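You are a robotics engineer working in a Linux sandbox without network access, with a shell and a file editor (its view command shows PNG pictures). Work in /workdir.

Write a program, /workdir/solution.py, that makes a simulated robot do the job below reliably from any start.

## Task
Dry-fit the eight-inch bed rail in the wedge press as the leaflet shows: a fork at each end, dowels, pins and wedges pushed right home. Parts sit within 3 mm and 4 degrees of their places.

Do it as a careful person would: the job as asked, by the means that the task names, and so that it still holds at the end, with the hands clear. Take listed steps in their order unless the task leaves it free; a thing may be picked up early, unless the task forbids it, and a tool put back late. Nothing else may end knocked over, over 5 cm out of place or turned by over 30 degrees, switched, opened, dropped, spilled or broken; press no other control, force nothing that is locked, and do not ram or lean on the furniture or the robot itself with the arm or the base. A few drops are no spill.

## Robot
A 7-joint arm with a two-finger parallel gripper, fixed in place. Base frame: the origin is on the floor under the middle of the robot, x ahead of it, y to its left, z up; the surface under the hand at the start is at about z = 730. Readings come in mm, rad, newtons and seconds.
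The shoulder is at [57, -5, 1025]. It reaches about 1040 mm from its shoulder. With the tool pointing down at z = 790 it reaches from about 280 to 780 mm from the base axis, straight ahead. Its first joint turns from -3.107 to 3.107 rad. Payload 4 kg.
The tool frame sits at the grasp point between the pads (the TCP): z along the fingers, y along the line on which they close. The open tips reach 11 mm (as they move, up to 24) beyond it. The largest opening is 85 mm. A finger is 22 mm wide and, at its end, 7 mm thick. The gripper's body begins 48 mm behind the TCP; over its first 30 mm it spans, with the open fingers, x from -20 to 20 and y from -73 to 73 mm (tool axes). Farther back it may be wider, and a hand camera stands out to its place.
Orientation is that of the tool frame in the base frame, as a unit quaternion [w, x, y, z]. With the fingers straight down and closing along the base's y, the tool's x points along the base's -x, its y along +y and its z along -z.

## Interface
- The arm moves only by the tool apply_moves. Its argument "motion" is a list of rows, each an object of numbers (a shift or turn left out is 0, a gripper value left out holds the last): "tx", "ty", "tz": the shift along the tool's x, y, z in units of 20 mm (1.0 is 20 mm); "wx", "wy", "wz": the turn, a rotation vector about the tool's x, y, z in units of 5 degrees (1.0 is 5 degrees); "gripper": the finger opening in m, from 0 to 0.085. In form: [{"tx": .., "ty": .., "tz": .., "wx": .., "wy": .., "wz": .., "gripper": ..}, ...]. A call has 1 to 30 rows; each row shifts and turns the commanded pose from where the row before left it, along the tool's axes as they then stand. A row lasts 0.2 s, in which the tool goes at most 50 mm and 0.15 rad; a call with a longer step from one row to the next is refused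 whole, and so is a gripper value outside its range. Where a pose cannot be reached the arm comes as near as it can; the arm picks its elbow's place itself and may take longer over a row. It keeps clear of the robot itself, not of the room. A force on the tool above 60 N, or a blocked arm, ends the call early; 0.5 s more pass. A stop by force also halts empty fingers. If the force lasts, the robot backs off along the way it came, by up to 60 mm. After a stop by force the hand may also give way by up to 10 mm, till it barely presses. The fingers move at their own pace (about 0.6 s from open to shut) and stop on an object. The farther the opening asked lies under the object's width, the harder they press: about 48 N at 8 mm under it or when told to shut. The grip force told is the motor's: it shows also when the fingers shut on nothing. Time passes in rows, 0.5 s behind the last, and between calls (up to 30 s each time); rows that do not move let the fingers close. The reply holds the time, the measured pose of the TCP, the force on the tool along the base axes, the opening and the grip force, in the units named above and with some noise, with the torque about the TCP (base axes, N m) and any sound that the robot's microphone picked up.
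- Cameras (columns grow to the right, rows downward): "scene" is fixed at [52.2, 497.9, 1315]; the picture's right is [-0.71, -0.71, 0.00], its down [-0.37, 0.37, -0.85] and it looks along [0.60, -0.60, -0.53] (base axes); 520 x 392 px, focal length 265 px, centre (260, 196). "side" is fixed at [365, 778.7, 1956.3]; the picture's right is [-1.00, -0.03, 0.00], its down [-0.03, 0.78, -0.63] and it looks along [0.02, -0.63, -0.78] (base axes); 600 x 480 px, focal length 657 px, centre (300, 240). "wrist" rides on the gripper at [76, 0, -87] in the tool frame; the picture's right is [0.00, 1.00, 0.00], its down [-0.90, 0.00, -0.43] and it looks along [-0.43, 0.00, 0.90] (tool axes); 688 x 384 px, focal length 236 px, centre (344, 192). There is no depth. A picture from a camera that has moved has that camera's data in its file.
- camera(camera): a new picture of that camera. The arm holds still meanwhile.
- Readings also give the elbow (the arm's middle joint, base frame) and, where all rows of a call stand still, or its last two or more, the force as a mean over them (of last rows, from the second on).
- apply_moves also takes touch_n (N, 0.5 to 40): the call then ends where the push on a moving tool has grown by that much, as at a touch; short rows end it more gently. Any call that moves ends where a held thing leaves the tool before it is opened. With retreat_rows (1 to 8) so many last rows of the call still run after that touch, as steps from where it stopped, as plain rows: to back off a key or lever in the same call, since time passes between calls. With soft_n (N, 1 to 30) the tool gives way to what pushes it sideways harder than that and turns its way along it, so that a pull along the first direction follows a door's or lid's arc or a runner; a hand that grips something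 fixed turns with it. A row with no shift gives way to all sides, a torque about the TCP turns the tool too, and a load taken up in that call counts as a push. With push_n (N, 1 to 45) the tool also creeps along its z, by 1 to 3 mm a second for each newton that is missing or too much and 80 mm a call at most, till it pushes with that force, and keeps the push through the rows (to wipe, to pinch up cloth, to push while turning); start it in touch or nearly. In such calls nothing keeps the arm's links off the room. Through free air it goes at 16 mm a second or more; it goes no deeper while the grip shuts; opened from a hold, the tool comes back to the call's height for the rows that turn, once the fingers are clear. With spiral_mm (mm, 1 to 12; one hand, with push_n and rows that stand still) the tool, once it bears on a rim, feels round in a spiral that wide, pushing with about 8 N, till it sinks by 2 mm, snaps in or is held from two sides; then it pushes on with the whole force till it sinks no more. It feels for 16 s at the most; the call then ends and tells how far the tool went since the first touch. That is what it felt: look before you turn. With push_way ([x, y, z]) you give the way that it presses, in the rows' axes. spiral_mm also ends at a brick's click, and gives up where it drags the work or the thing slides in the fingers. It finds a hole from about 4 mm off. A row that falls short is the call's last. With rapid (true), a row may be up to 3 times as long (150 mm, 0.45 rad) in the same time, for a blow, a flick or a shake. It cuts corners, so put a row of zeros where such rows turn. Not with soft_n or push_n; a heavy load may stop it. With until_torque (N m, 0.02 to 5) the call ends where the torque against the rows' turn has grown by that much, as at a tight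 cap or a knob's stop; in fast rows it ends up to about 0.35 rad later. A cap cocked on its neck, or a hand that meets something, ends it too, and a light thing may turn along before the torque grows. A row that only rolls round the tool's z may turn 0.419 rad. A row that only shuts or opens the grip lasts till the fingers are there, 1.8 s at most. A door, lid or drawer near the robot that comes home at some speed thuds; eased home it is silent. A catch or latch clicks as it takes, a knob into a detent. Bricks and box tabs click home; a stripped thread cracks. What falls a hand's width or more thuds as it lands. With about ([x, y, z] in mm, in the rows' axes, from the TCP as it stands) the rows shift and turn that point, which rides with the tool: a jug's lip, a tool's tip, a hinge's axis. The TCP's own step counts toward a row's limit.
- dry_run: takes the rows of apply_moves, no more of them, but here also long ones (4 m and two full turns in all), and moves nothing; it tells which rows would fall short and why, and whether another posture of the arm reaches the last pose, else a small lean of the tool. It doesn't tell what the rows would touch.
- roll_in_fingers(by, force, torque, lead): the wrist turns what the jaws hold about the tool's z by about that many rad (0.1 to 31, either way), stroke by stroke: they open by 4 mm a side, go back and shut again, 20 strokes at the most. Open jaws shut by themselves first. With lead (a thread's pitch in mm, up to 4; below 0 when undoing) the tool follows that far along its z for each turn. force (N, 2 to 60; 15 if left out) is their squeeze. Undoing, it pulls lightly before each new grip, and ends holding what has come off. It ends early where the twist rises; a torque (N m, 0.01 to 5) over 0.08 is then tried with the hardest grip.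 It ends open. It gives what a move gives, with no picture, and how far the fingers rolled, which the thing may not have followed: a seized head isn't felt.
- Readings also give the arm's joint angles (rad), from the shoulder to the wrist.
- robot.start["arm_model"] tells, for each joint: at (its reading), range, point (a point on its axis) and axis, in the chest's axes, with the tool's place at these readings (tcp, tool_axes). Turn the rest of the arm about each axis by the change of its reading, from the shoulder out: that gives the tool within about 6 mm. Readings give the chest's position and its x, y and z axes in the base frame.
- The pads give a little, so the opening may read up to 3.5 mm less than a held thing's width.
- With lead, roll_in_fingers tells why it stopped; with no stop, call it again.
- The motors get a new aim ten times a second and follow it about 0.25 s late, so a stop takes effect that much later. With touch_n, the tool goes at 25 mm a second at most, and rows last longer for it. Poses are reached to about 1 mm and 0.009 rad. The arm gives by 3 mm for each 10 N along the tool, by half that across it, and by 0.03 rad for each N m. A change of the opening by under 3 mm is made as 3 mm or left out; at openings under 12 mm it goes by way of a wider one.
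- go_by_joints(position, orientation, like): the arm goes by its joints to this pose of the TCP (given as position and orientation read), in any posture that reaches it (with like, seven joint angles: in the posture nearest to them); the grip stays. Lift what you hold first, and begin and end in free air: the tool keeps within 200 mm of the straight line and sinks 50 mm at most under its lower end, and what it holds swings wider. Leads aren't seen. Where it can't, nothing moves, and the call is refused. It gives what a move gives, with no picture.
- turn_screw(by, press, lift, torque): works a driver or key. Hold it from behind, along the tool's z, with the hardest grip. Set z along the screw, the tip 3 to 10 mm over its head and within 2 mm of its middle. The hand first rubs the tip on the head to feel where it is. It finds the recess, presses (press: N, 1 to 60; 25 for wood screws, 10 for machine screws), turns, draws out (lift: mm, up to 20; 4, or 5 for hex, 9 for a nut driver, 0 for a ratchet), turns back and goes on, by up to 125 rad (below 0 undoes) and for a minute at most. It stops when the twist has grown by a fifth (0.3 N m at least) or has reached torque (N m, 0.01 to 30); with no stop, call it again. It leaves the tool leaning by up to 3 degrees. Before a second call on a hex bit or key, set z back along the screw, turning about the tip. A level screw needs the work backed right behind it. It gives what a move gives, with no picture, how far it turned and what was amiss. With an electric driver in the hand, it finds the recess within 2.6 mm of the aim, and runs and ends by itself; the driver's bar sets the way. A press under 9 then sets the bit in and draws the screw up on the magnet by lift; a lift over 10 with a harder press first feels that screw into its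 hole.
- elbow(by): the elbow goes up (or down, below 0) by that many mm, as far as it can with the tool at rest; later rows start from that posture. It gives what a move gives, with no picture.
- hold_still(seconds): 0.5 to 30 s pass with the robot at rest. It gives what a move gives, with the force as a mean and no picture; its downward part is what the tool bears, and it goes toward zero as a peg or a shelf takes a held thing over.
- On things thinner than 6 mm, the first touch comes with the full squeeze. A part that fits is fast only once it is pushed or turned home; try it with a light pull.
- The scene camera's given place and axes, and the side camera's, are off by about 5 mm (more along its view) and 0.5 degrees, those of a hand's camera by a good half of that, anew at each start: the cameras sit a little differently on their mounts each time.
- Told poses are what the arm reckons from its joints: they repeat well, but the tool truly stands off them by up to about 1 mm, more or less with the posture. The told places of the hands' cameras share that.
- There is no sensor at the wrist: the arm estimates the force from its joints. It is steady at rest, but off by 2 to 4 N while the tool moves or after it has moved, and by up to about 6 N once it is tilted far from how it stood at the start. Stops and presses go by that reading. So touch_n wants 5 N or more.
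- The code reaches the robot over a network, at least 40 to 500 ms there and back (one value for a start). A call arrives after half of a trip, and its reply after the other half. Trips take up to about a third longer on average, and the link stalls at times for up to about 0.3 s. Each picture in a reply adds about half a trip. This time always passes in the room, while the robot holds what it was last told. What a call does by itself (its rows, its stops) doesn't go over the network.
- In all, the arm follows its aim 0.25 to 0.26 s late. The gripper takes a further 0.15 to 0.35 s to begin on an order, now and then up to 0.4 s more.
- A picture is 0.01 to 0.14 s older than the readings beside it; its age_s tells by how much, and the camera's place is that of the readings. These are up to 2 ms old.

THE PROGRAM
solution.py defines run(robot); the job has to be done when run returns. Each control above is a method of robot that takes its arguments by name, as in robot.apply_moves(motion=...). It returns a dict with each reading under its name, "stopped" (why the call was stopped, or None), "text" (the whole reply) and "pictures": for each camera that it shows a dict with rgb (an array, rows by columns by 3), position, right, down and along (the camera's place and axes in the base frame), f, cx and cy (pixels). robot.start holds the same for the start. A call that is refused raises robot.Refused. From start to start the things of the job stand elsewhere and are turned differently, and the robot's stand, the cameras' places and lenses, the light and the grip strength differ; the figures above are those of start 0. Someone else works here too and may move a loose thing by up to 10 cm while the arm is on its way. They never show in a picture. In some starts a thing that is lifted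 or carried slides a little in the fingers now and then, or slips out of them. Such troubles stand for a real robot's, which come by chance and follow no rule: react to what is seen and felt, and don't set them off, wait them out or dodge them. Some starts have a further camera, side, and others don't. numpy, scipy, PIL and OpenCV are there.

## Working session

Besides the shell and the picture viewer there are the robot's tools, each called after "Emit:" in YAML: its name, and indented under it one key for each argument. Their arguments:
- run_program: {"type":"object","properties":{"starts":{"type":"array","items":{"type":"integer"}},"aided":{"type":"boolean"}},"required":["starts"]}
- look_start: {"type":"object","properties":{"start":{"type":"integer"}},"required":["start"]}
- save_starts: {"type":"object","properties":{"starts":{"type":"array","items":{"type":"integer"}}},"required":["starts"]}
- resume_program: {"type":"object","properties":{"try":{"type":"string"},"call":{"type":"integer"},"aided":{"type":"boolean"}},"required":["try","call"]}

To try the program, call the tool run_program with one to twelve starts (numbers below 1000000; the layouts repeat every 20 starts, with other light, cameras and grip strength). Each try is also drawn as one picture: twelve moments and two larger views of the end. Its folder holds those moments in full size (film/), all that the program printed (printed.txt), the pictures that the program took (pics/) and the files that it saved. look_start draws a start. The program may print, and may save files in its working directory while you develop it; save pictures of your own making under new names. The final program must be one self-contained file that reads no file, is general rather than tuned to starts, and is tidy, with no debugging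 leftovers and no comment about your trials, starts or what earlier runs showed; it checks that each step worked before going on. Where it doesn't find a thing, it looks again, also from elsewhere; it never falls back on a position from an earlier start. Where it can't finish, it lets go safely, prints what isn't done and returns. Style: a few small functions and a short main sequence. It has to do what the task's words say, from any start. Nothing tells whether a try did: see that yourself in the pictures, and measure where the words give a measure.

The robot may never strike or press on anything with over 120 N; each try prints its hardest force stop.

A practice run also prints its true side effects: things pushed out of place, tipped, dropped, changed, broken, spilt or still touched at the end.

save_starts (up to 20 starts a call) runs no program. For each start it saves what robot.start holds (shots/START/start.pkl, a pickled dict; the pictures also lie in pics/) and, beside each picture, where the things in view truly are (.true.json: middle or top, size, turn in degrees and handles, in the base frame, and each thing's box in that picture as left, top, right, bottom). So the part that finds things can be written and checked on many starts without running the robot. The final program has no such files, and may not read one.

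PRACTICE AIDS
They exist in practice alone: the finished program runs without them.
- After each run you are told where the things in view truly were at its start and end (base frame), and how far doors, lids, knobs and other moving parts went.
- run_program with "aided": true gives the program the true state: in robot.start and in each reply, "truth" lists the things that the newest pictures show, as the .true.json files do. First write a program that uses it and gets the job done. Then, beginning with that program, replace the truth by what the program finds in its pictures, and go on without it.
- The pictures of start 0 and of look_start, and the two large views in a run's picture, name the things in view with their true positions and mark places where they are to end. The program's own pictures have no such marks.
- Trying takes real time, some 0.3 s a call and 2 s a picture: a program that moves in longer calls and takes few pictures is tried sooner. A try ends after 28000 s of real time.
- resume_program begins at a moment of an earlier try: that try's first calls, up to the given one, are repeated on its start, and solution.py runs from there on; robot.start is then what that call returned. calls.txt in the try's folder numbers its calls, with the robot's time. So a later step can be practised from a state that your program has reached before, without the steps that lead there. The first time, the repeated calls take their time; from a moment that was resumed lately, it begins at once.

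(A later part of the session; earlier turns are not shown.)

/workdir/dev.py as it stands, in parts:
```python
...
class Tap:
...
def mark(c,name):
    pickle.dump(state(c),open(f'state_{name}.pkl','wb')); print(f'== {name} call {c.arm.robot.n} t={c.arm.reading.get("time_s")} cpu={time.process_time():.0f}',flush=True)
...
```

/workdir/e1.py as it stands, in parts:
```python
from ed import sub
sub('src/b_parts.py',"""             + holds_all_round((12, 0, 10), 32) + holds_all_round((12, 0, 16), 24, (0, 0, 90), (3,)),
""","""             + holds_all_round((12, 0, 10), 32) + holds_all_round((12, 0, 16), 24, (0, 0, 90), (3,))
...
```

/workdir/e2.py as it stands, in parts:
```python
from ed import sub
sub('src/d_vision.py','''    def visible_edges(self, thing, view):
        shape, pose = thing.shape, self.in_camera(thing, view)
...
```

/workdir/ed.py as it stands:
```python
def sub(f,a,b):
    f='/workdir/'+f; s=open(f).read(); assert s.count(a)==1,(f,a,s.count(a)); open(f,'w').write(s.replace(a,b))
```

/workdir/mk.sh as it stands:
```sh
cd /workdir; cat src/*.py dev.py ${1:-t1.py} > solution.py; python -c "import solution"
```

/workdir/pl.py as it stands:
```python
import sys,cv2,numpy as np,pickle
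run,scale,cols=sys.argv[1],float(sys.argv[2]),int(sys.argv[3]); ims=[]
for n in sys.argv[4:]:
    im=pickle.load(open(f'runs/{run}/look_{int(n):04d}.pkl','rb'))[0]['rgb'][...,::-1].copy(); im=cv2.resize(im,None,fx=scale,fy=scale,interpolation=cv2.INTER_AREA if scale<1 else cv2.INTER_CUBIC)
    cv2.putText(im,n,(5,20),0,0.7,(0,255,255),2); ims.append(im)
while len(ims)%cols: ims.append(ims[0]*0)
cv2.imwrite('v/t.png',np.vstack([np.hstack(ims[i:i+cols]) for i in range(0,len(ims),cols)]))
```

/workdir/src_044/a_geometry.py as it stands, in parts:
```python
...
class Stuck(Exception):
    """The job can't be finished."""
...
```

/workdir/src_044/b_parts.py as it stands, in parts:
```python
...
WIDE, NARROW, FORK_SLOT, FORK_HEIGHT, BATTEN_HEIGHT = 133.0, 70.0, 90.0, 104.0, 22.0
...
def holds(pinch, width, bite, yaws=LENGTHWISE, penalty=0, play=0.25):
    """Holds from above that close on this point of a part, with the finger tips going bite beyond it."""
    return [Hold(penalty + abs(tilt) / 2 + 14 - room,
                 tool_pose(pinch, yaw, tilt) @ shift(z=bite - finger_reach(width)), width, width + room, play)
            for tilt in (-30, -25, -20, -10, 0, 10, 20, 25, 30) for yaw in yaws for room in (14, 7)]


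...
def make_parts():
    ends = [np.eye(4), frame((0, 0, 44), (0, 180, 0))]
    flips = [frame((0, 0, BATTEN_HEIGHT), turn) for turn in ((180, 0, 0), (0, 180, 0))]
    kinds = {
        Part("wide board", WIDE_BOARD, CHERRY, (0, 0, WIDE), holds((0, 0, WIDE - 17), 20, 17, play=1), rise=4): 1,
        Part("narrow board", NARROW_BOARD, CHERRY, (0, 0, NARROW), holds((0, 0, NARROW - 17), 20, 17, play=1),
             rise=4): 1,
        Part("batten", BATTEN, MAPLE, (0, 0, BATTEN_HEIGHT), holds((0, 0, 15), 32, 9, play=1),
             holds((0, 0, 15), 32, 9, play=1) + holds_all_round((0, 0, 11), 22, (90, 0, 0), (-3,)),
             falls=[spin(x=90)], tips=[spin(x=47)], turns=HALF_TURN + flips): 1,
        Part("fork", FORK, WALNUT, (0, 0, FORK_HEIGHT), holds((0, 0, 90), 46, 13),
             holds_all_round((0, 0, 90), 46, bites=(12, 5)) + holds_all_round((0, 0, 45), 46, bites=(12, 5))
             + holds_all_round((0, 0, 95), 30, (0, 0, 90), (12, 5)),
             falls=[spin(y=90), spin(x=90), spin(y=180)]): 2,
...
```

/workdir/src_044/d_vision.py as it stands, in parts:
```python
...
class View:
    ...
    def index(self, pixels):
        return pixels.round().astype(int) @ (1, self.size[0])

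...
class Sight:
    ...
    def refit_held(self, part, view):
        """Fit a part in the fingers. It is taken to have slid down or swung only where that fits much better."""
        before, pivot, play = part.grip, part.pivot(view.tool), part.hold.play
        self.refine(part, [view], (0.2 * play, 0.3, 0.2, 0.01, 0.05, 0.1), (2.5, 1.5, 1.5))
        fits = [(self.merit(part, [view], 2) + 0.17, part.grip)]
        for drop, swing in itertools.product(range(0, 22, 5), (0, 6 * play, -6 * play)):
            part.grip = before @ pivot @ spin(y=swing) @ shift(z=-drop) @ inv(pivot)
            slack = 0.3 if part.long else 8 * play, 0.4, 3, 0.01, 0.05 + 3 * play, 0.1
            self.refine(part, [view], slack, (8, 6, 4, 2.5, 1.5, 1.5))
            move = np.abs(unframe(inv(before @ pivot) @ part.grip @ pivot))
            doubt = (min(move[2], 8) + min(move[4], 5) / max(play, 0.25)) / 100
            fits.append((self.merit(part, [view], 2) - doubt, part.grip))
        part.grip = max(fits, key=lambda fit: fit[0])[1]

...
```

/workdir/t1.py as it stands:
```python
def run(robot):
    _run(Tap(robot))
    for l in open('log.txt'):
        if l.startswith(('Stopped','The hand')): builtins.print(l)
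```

```bash
cd /workdir && for r in 035_start202 043_start414 035_start216; do echo "## $r"; cut -c1-150 runs/$r/log.txt | sed 's/array//g; s/  */ /g' | grep -v "ELBOW\| ->\|press \|TRUE off\|found\|PRESS" | grep -B7 -A7 "left the tool" | grep -v "^Trying" | head -36; done
```

```text
## 035_start202
 grip 70 wide board 0.0 [-0. -0. 0.01 -0. -0. -0. ] 19.8
 mouth [ 1.48 -0.42 0.13 -0.06 -0.07 0.07]
 true held 72 wide board [-0.99 0.95 -0.04] tilt 1
 grip 72 wide board 0.1 [-0. -0. -0.03 0. 0.01 0.01] 19.8
 in wide board [0. 0. 0.] [-9.95 -3.01 26.23 -0.8 0.23 -0.54] [-1.7 -0.1 -3.7] stopped in row 2: th
 TROUBLE 74 the wide board has slipped out 0.0
 TEXT 75 joints allow a turn about the tool's z of: [5.236, -2.269] | stopped in row 1: the held thing left the tool; the commanded pose is now the m
 find truth [(([ -8., -103., 37.]), 115)]
 TROUBLE 75 the arm was stopped on its way: stopped in row 1: the held thing left the tool; the commanded pose is now the measured one 0.0
 flat [(0.18, ([ -6., -75., 67.])), (0.17, ([ -6., -158., 71.])), (0.17, ([ -4., -77., 67.]))]
 find 110 wide board 0.27 0.17 [ -4.7 -71.15 68.63] [0. 0. 1.]
 flat [(0.19, ([ 19., -110., 68.])), (0.18, ([ -29., -107., 67.])), (0.18, ([-112., 225., 66.]))]
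 find 150 wide board 0.22 0.19 [ 17.94 -108.82 67.88] [-0. 0. 1.]
 find 167 wide board 0.25 0.21 [ -31.16 -105.45 68.09] [-0. 0. 1.]
 flat [(0.21, ([ -20., -106., 72.])), (0.17, ([-148., 221., 69.])), (0.11, ([-14., -62., 65.]))]
 find 201 wide board 0.21 0 [ -18.34 -105.84 76.99] [-0. -0. 1.]
## 043_start414
 find truth [(([360., 22., 75.]), 0)]
 hold wide board 2.2 [180. -0. -0.] 34
 sees 250 wide board 1.02 [-0.02 -0.03 -0.14 0. -0. -0.02]
 sees 255 wide board 1.07 [-0. 0.2 0. -0. -0. 0.02]
 shut 19.7 73.4 [-0.8 2. 1.6]
 true held 261 wide board [ 0.29 -0.19 0.37] tilt 0
 grip 261 wide board 0.2 [-0.03 -0.1 -0.07 0. -0.01 -0.04] 19.7
 TEXT 263 joints allow a turn about the tool's z of: [5.411, -1.047] | heard: thud | stopped in row 6: the held thing left the tool; the commanded po
 TROUBLE 263 the arm was stopped on its way: stopped in row 6: the held thing left the tool; the commanded pose is now the measured one 0.0
 flat [(0.01, ([334., 17., 142.])), (0.0, ([ 31., 162., 65.])), (0.0, ([ 1., 162., 66.]))]
 flat [(0.0, ([265., 37., 67.])), (0.0, ([264., -20., 66.])), (0.0, ([265., 82., 63.]))]
 flat [(0.07, ([233., 27., 71.])), (0.06, ([230., 25., 71.])), (0.02, ([334., 18., 142.]))]
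 flat [(0.12, ([212., 25., 66.])), (0.0, ([269., 23., 69.])), (0.0, ([262., 24., 71.]))]
 flat [(0.12, ([212., 34., 72.])), (0.1, ([217., 173., 67.])), (0.0, ([334., 15., 143.]))]
 flat [(0.12, ([212., 28., 73.])), (0.06, ([328., 13., 145.])), (0.06, ([-428., 225., 64.]))]
 flat [(0.12, ([ -9., 224., 68.])), (0.1, ([-51., 224., 68.])), (0.05, ([-117., 224., 68.]))]
## 035_start216
 hold narrow board 1.1 [ 0.05 -0.08 -0.03] 34
 sees 355 narrow board 0.91 [ 0.37 -0.44 -0.1 0.01 -0. 0.03]
 sees 359 narrow board 1.05 [ 0. -0.47 -0.16 -0. -0. -0.03]
 shut 19.6 63.7 [-0.1 -1. 0.2]
 true held 365 narrow board [ 1.73 0.19 -0.95] tilt 0
 grip 365 narrow board 0.1 [ 0. -0.05 -0.03 0. -0. 0. ] 19.6
 TEXT 366 joints allow a turn about the tool's z of: [3.491, -4.538] | heard: thud | stops so far: 1, the hardest at 60 N | stopped in row 6: the hel
 TROUBLE 366 the arm was stopped on its way: stopped in row 6: the held thing left the tool; the commanded pose is now the measured one 0.0
 flat [(0.73, ([289., 20., 43.])), (0.6, ([289., 20., 45.])), (0.07, ([281., -52., 36.]))]
 find 399 narrow board 1.01 0.71 [289.02 19.8 42.51] [0. 0. 1.]
 find truth [(([289., 19., 43.]), 0)]
 hold narrow board 2.3 [179.61 0. 0. ] 34
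 sees 408 narrow board 0.78 [-0.23 0.08 -0.05 -0. 0. 0.08]
 sees 414 narrow board 1.04 [ 0. 0.19 -0.03 -0. -0. -0.12]
 shut 19.6 63.9 [-0.8 0.2 0. ]
```

```bash
cd /workdir && python - <<'E'
from ed import sub
sub('src/b_parts.py','holds((0, 0, WIDE - 17), 20, 17, play=1), rise=4)','holds((0, 0, WIDE - 35), 20, 19, play=1), rise=4)')
sub('src/d_vision.py','''        for drop, swing in itertools.product(range(0, 22, 5), (0, 6 * play, -6 * play)):
''','''        for drop, swing in itertools.product(range(0, 47 if part.long else 22, 5), (0, 6 * play, -6 * play)):
''')
E
cat > t6.py <<'E'
# only the first seats
LAST=0
_c3=complete
def complete(c,s):
    i=c.seats.index(s)
    if i>LAST: raise Stuck('harness end')
    _c3(c,s); mark(c,i+1)
_run=run
def run(robot):
    _run(Tap(robot))
E
sh mk.sh t6.py
```

```text
(no output)
```

Emit:
run_program:
  starts: [440,443,446,452]
  aided: true

```text
start 440: the program ran to its end; ended at 241 s after 130 calls; force stops 0; side effects: none; picture: runs/046_start440/film.png
truly, at the start (base frame, mm): wide cherry board middle [445.0, 296.0, 805.0], turned 0.0 degrees; narrow cherry board middle [445.0, 224.0, 773.0], turned 0.0 degrees; shouldered batten middle [268.0, -85.0, 741.0], turned -90.0 degrees; walnut fork middle [396.0, -468.0, 782.0], turned 128.0 degrees; steel pin middle [445.0, -344.0, 755.0], turned -90.0 degrees; red wedge middle [371.0, -20.0, 740.0], turned 98.0 degrees; walnut fork middle [484.0, -497.0, 782.0], turned -67.0 degrees; steel pin middle [445.0, -397.0, 755.0], turned -90.0 degrees; red wedge middle [361.0, -191.0, 740.0], turned -109.0 degrees; fluted dowel middle [298.0, -346.0, 756.0], turned -90.0 degrees; fluted dowel middle [298.0, -390.0, 756.0], turned -90.0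 degrees; fluted dowel middle [298.0, -434.0, 756.0], turned -90.0 degrees; fluted dowel middle [342.0, -346.0, 756.0], turned -90.0 degrees; fluted dowel middle [342.0, -390.0, 756.0], turned -90.0 degrees; fluted dowel middle [342.0, -434.0, 756.0], turned -90.0 degrees
truly, at the end (base frame, mm): wide cherry board middle [467.0, -66.0, 815.0], turned 90.0 degrees; narrow cherry board middle [445.0, 224.0, 773.0], turned 0.0 degrees; shouldered batten middle [268.0, -85.0, 741.0], turned -90.0 degrees; walnut fork middle [396.0, -468.0, 782.0], turned 128.0 degrees; steel pin middle [445.0, -344.0, 755.0], turned -90.0 degrees; red wedge middle [371.0, -20.0, 740.0], turned 98.0 degrees; walnut fork middle [484.0, -497.0, 782.0], turned -67.0 degrees; steel pin middle [445.0, -397.0, 755.0], turned -90.0 degrees; red wedge middle [361.0, -191.0, 740.0], turned -109.0 degrees; fluted dowel middle [298.0, -346.0, 756.0], turned -90.0 degrees; fluted dowel middle [298.0, -390.0, 756.0], turned -90.0 degrees; fluted dowel middle [298.0, -434.0, 756.0], turned -90.0 degrees; fluted dowel middle [342.0, -346.0, 756.0], turned -90.0 degrees; fluted dowel middle [342.0, -390.0, 756.0], turned -90.0 degrees; fluted dowel middle [342.0, -434.0, 756.0], turned -90.0 degrees

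start 443: the program ran to its end; ended at 162 s after 82 calls; force stops 0; side effects: none; picture: runs/046_start443/film.png
truly, at the start (base frame, mm): wide cherry board middle [630.0, -141.0, 805.0], turned -45.0 degrees; narrow cherry board middle [579.0, -192.0, 773.0], turned -45.0 degrees; shouldered batten middle [277.0, -270.0, 741.0], turned -136.0 degrees; walnut fork middle [46.0, -688.0, 782.0], turned -125.0 degrees; steel pin middle [178.0, -593.0, 755.0], turned -135.0 degrees; red wedge middle [384.0, -250.0, 740.0], turned -133.0 degrees; walnut fork middle [102.0, -740.0, 782.0], turned -138.0 degrees; steel pin middle [140.0, -630.0, 755.0], turned -135.0 degrees; red wedge middle [188.0, -504.0, 740.0], turned 114.0 degrees; fluted dowel middle [72.0, -491.0, 756.0], turned -135.0 degrees; fluted dowel middle [41.0, -522.0, 756.0], turned -135.0 degrees; fluted dowel middle [10.0, -553.0, 756.0], turned -135.0 degrees; fluted dowel middle [103.0, -522.0, 756.0], turned -135.0 degrees; fluted dowel middle [72.0, -553.0, 756.0], turned -135.0 degrees; fluted dowel middle [41.0, -584.0, 756.0], turned -135.0 degrees
truly, at the end (base frame, mm): wide cherry board middle [390.0, -412.0, 815.0], turned -135.0 degrees; narrow cherry board middle [579.0, -192.0, 773.0], turned -45.0 degrees; shouldered batten middle [277.0, -270.0, 741.0], turned -136.0 degrees; walnut fork middle [46.0, -688.0, 782.0], turned -125.0 degrees; steel pin middle [178.0, -593.0, 755.0], turned -135.0 degrees; red wedge middle [384.0, -250.0, 740.0], turned -133.0 degrees; walnut fork middle [102.0, -740.0, 782.0], turned -138.0 degrees; steel pin middle [140.0, -630.0, 755.0], turned -135.0 degrees; red wedge middle [188.0, -504.0, 740.0], turned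 114.0 degrees; fluted dowel middle [72.0, -491.0, 756.0], turned -135.0 degrees; fluted dowel middle [41.0, -522.0, 756.0], turned -135.0 degrees; fluted dowel middle [10.0, -553.0, 756.0], turned -135.0 degrees; fluted dowel middle [103.0, -522.0, 756.0], turned -135.0 degrees; fluted dowel middle [72.0, -553.0, 756.0], turned -135.0 degrees; fluted dowel middle [41.0, -584.0, 756.0], turned -135.0 degrees

start 446: the program ran to its end; ended at 179 s after 80 calls; force stops 0; side effects: none; picture: runs/046_start446/film.png
truly, at the start (base frame, mm): wide cherry board middle [495.0, 396.0, 805.0], turned 0.0 degrees; narrow cherry board middle [495.0, 324.0, 773.0], turned 0.0 degrees; shouldered batten middle [319.0, 33.0, 741.0], turned -91.0 degrees; walnut fork middle [365.0, -391.0, 782.0], turned -94.0 degrees; steel pin middle [495.0, -244.0, 755.0], turned -90.0 degrees; red wedge middle [410.0, 22.0, 740.0], turned 91.0 degrees; walnut fork middle [485.0, -386.0, 782.0], turned -72.0 degrees; steel pin middle [495.0, -297.0, 755.0], turned -90.0 degrees; red wedge middle [403.0, -131.0, 740.0], turned -125.0 degrees; fluted dowel middle [348.0, -246.0, 756.0], turned -90.0 degrees; fluted dowel middle [348.0, -290.0, 756.0], turned -90.0 degrees; fluted dowel middle [348.0, -334.0, 756.0], turned -90.0 degrees; fluted dowel middle [392.0, -246.0, 756.0], turned -90.0 degrees; fluted dowel middle [392.0, -290.0, 756.0], turned -90.0 degrees; fluted dowel middle [392.0, -334.0, 756.0], turned -90.0 degrees
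truly, at the end (base frame, mm): wide cherry board middle [517.0, 35.0, 815.0], turned 90.0 degrees; narrow cherry board middle [495.0, 324.0, 773.0], turned 0.0 degrees; shouldered batten middle [319.0, 33.0, 741.0], turned -91.0 degrees; walnut fork middle [365.0, -391.0, 782.0], turned -94.0 degrees; steel pin middle [495.0, -244.0, 755.0], turned -90.0 degrees; red wedge middle [410.0, 22.0, 740.0], turned 91.0 degrees; walnut fork middle [485.0, -386.0, 782.0], turned -72.0 degrees; steel pin middle [495.0, -297.0, 755.0], turned -90.0 degrees; red wedge middle [403.0, -131.0, 740.0], turned -125.0 degrees; fluted dowel middle [348.0, -246.0, 756.0], turned -90.0 degrees; fluted dowel middle [348.0, -290.0, 756.0], turned -90.0 degrees; fluted dowel middle [348.0, -334.0, 756.0], turned -90.0 degrees; fluted dowel middle [392.0, -246.0, 756.0], turned -90.0 degrees

start 452: the program ran to its end; ended at 148 s after 80 calls; force stops 0; side effects: none; picture: runs/046_start452/film.png
truly, at the start (base frame, mm): wide cherry board middle [701.0, -70.0, 805.0], turned -45.0 degrees; narrow cherry board middle [587.0, -400.0, 765.0], turned -127.0 degrees; shouldered batten middle [331.0, -194.0, 741.0], turned -135.0 degrees; walnut fork middle [138.0, -610.0, 782.0], turned -142.0 degrees; steel pin middle [249.0, -522.0, 755.0], turned -135.0 degrees; red wedge middle [418.0, -246.0, 740.0], turned 54.0 degrees; walnut fork middle [189.0, -656.0, 782.0], turned -133.0 degrees; steel pin middle [211.0, -560.0, 755.0], turned -135.0 degrees; red wedge middle [316.0, -334.0, 740.0], turned 24.0 degrees; fluted dowel middle [112.0, -451.0, 756.0], turned -135.0 degrees; fluted dowel middle [81.0, -482.0, 756.0], turned -135.0 degrees; fluted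 dowel middle [143.0, -482.0, 756.0], turned -135.0 degrees; fluted dowel middle [112.0, -513.0, 756.0], turned -135.0 degrees
truly, at the end (base frame, mm): wide cherry board middle [462.0, -340.0, 815.0], turned 45.0 degrees; narrow cherry board middle [587.0, -400.0, 765.0], turned -127.0 degrees; shouldered batten middle [331.0, -194.0, 741.0], turned -135.0 degrees; walnut fork middle [138.0, -610.0, 782.0], turned -142.0 degrees; steel pin middle [249.0, -522.0, 755.0], turned -135.0 degrees; red wedge middle [418.0, -246.0, 740.0], turned 54.0 degrees; walnut fork middle [189.0, -656.0, 782.0], turned -133.0 degrees; steel pin middle [211.0, -560.0, 755.0], turned -135.0 degrees; red wedge middle [316.0, -334.0, 740.0], turned 24.0 degrees; fluted dowel middle [143.0, -420.0, 756.0], turned -135.0 degrees; fluted dowel middle [112.0, -451.0, 756.0], turned -135.0 degrees; fluted dowel middle [81.0, -482.0, 756.0], turned -135.0 degrees; fluted dowel middle [174.0, -451.0, 756.0], turned -135.0 degrees; fluted dowel middle [143.0, -482.0, 756.0], turned -135.0 degrees; fluted dowel middle [112.0, -513.0, 756.0], turned -135.0 degrees
```

```bash
cd /workdir && for r in runs/046_*; do echo "## $r"; cut -c1-150 $r/log.txt | sed 's/array//g; s/  */ /g' | grep -v "ELBOW\| ->\|TRUE off\|found\|PRESS\|POSTURE\|^Trying" | head -34; done; ls runs/046_start443/look_* | tail -8
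```

```text
## runs/046_start440
== 0 call 45 t=68.3 cpu=31
 hold wide board 1.2 [-0.31 0.19 -0.24] 34
 sees 51 wide board 0.34 [ 0.59 0.15 0.19 -0.01 0. 0.22]
 TROUBLE 51 the wide board is not where it was 34.4
 flat [(0.82, ([362., 22., 77.])), (0.54, ([363., 70., 77.])), (0.48, ([363., 38., 76.]))]
 find 87 wide board 1.12 0.82 [362.49 21.89 76.55] [-0. -0. 1.]
 find 87 wide board 0.86 0.56 [362.57 70.1 76.54] [0. 0. 1.]
 find 87 wide board 0.84 0.54 [362.5 31.54 76.5 ] [-0. -0. 1.]
 find truth [(([362., 24., 77.]), 0)]
 hold wide board 2.2 [179.82 -0. -0. ] 34
 sees 94 wide board 1.09 [-0.2 0.21 0.3 0.01 -0. -0.03]
 sees 101 wide board 1.02 [ 0.01 0.11 0.31 0. -0. 0.15]
 shut 19.6 46.6 [-0.7 0.3 0.1]
 true held 107 wide board [ 1.74 -0.32 1.5 ] tilt 0
 grip 107 wide board 0.1 [-0. 0. -0.02 0. -0.01 0.03] 19.6
 true held 116 wide board [-2.06 1.24 3.56] tilt 0
 grip 116 wide board 2.9 [ 0.13 0.08 -2.3 -0. -0.21 -0.07] 19.6
 SLID 116 wide board 2.9
 true held 118 wide board [-1.13 1.26 0.57] tilt 0
 grip 118 wide board 0.1 [ 0.03 -0.03 -0.03 0. -0. -0.02] 19.6
 true held 120 wide board [-1.03 1.51 0.96] tilt 0
 grip 120 wide board 0.0 [ 0. 0.01 -0. -0. -0. 0. ] 19.6
 mouth [ 0.49 0.43 -0.93 0.09 -0.17 0.23]
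 true held 122 wide board [-1.4 1.91 1.31] tilt 0
 grip 122 wide board 0.0 [ 0.01 -0.03 0.02 0. -0. -0. ] 19.6
 in wide board [0. 0. 0.] [ 0.08 -0.35 1.43 0.09 -0.49 0.22] [ 0.4 0.7 -3. ] stopped in row 2: th
 seated 129 wide board 1.12 [-0.84 -0.52 1.35 -0.1 0.01 0.11]
== 1 call 129 t=237.7 cpu=40
== 1 call 129 t=237.7 cpu=40
Stopped: harness end. Not fitted: dowel, dowel, dowel, dowel, dowel, dowel, narrow board, fork, fork, batten, pin, pin, wedge, wedge.
## runs/046_start443
== 0 call 46 t=73.9 cpu=31
 hold wide board 1.1 [-45.07 -0.01 0.06] 34
 sees 51 wide board 1.05 [ 0.22 -0.19 -0.17 0. -0. 0.08]
 sees 55 wide board 1.06 [ 0.04 -0. 0.11 -0. 0. -0.03]
 shut 19.6 48.2 [ 0.7 -2. 1.4]
 true held 61 wide board [-0.19 -0.09 0.23] tilt 0
 grip 61 wide board 0.1 [ 0.02 0.02 0.02 -0. 0. -0.02] 19.6
 true held 68 wide board [-0.05 -0.2 0.66] tilt 0
 grip 68 wide board 0.1 [-0.02 -0.01 0.02 0. -0. 0.02] 19.6
 true held 70 wide board [0.06 0.39 0.75] tilt 0
 grip 70 wide board 0.1 [ 0. -0.01 -0.02 0. -0. 0.02] 19.6
 true held 72 wide board [-0.42 0.03 0.82] tilt 0
 grip 72 wide board 0.0 [ 0.01 0.01 -0.02 -0. -0. 0.01] 19.6
 mouth [-0.03 -0.1 0.5 -0.05 0.03 -0.25]
 true held 74 wide board [ 0.73 -0.24 0.3 ] tilt 0
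 grip 74 wide board 0.1 [ 0.04 -0.02 -0.04 0. -0.01 0.02] 19.6
 in wide board [0. 0. 0.] [-0.33 -0.29 0.59 -0.05 0.02 -0.19] [-0.7 -0.6 2.4] None
 seated 81 wide board 1.05 [-0.63 -0.3 0.55 -0.08 0.02 -0.16]
== 1 call 81 t=158.9 cpu=36
== 1 call 81 t=158.9 cpu=36
Stopped: harness end. Not fitted: dowel, dowel, dowel, dowel, dowel, dowel, narrow board, fork, fork, batten, pin, pin, wedge, wedge.
## runs/046_start446
== 0 call 46 t=88.8 cpu=33
 hold wide board 1.3 [-0.04 0.12 -0.02] 34
 sees 51 wide board 1.04 [-0.02 -0.47 0.34 0.01 0. -0.01]
 sees 55 wide board 1.05 [-0.01 0.81 0.39 -0. 0. -0.04]
 shut 19.5 55.6 [-0.7 -1.3 0.8]
 true held 61 wide board [-0.01 0.38 0.59] tilt 0
 grip 61 wide board 0.2 [-0.01 -0.07 0.03 0. 0. -0.04] 19.5
 true held 67 wide board [0.21 0.28 0.5 ] tilt 0
 grip 67 wide board 0.5 [-0.02 0.03 -0.01 -0. -0. -0.16] 19.5
 true held 69 wide board [ 0.09 -0.48 0.74] tilt 0
 grip 69 wide board 0.2 [ 0.06 -0.04 -0.08 0. -0.01 -0.06] 19.5
 true held 71 wide board [ 0.16 -0.14 0.77] tilt 0
 grip 71 wide board 0.1 [ 0.01 -0.03 -0. 0. -0. -0.04] 19.5
 mouth [ 0.9 0.24 0.49 0.03 -0.07 0.07]
 true held 73 wide board [-0.06 0.16 0.33] tilt 0
 grip 73 wide board 0.1 [ 0. -0.03 0.06 0. 0. -0.01] 19.5
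 in wide board [0. 0. 0.] [ 0.03 -0.09 0.92 0.04 -0.07 0.06] [-0.5 0.1 3.2] None
 seated 79 wide board 1.04 [ 0.56 -0.09 0.53 0.02 -0.05 0.05]
== 1 call 79 t=175.7 cpu=37
== 1 call 79 t=175.7 cpu=37
Stopped: harness end. Not fitted: dowel, dowel, dowel, dowel, dowel, dowel, narrow board, fork, fork, batten, pin, pin, wedge, wedge.
## runs/046_start452
== 0 call 47 t=69.6 cpu=31
 hold wide board 1.2 [-44.95 0.03 0.02] 34
 sees 51 wide board 1.06 [-0.23 0.28 -0.13 -0. 0. 0.09]
 sees 55 wide board 1.05 [ 0.04 -0.42 -0.24 -0. 0.01 -0.1 ]
 shut 19.6 59.3 [0.6 0.8 0.8]
 true held 61 wide board [-0.04 0.99 0.73] tilt 0
 grip 61 wide board 0.1 [ 0.02 0.05 0.01 -0. -0. 0.01] 19.6
 true held 67 wide board [-0.3 -1.11 0.28] tilt 0
 grip 67 wide board 0.1 [-0.05 -0.01 0.02 -0. -0. 0. ] 19.6
 true held 69 wide board [-0.85 -0.67 1.05] tilt 0
 grip 69 wide board 0.1 [ 0. 0.01 -0.04 -0. -0. 0.02] 19.6
 true held 71 wide board [-0.91 -0.47 0.43] tilt 0
 grip 71 wide board 0.0 [ 0. -0. -0.01 0. -0. 0. ] 19.6
 mouth [-0.24 0.27 -0.42 0.03 0.05 0.15]
 true held 73 wide board [-0.17 -0.11 0.73] tilt 0
 grip 73 wide board 0.0 [-0. 0. 0.02 -0. -0. 0.01] 19.6
 in wide board [0. 0. 0.] [ 0.21 -0.07 0.79 -0.07 0.1 0.16] [-2.4 0.9 4.8] None
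 seated 79 wide board 0.97 [0.62 0.04 0.37 0.04 0.09 0.04]
== 1 call 79 t=145.5 cpu=36
== 1 call 79 t=145.5 cpu=36
Stopped: harness end. Not fitted: dowel, dowel, dowel, dowel, dowel, dowel, narrow board, fork, fork, batten, pin, pin, wedge, wedge.
runs/046_start443/look_0055.pkl
runs/046_start443/look_0058.pkl
runs/046_start443/look_0061.pkl
runs/046_start443/look_0068.pkl
runs/046_start443/look_0070.pkl
runs/046_start443/look_0072.pkl
runs/046_start443/look_0074.pkl
runs/046_start443/look_0081.pkl
```

```bash
cd /workdir && for r in runs/045_*; do grep -m2 "  shut" $r/log.txt | awk '{printf "%s ",$3}'; echo -n "| "; done; echo; grep "found wide" runs/046_start440/log.txt; python pl.py 046_start440 1 2 51 94 116 122
```

```text
69.4 69.9 | 67.9 67.7 | 64.6 64.8 | 65.7 65.6 | 47.7 48.1 | 72.0 71.5 | 61.8 61.4 | 58.4 58.7 | 54.1 54.3 | 66.7 66.7 | 42.7 42.6 | 63.4 63.8 | 
  found wide board 0.7 [361.76  21.93   7.83   0.     0.    89.77]
```

View /workdir/v/t.png

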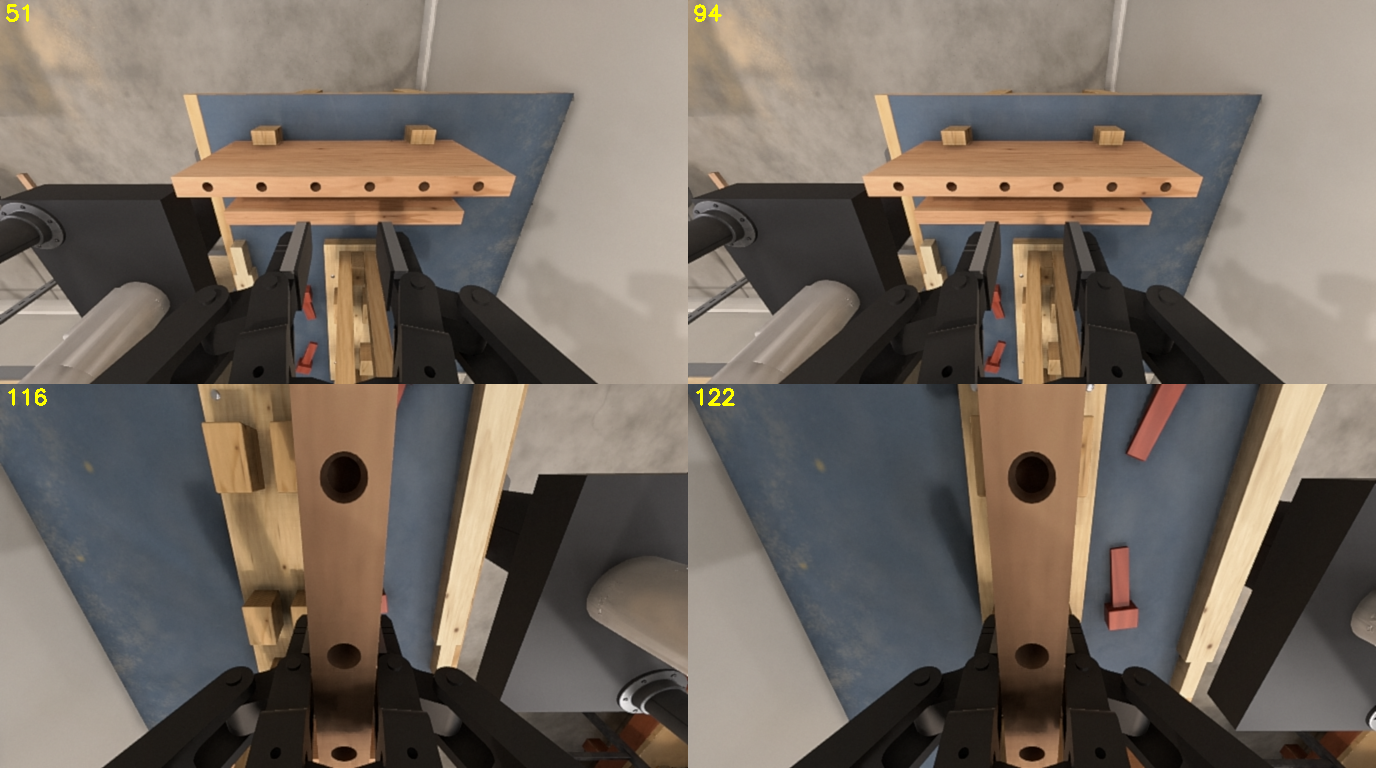

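```bash
cd /workdir && python - <<'E'
from ed import sub
sub('src/b_parts.py','holds((0, 0, NARROW - 17), 20, 17, play=1)','holds((0, 0, NARROW - 35), 20, 19, play=1)')
E
sh mk.sh t1.py
```

```text
(no output)
```

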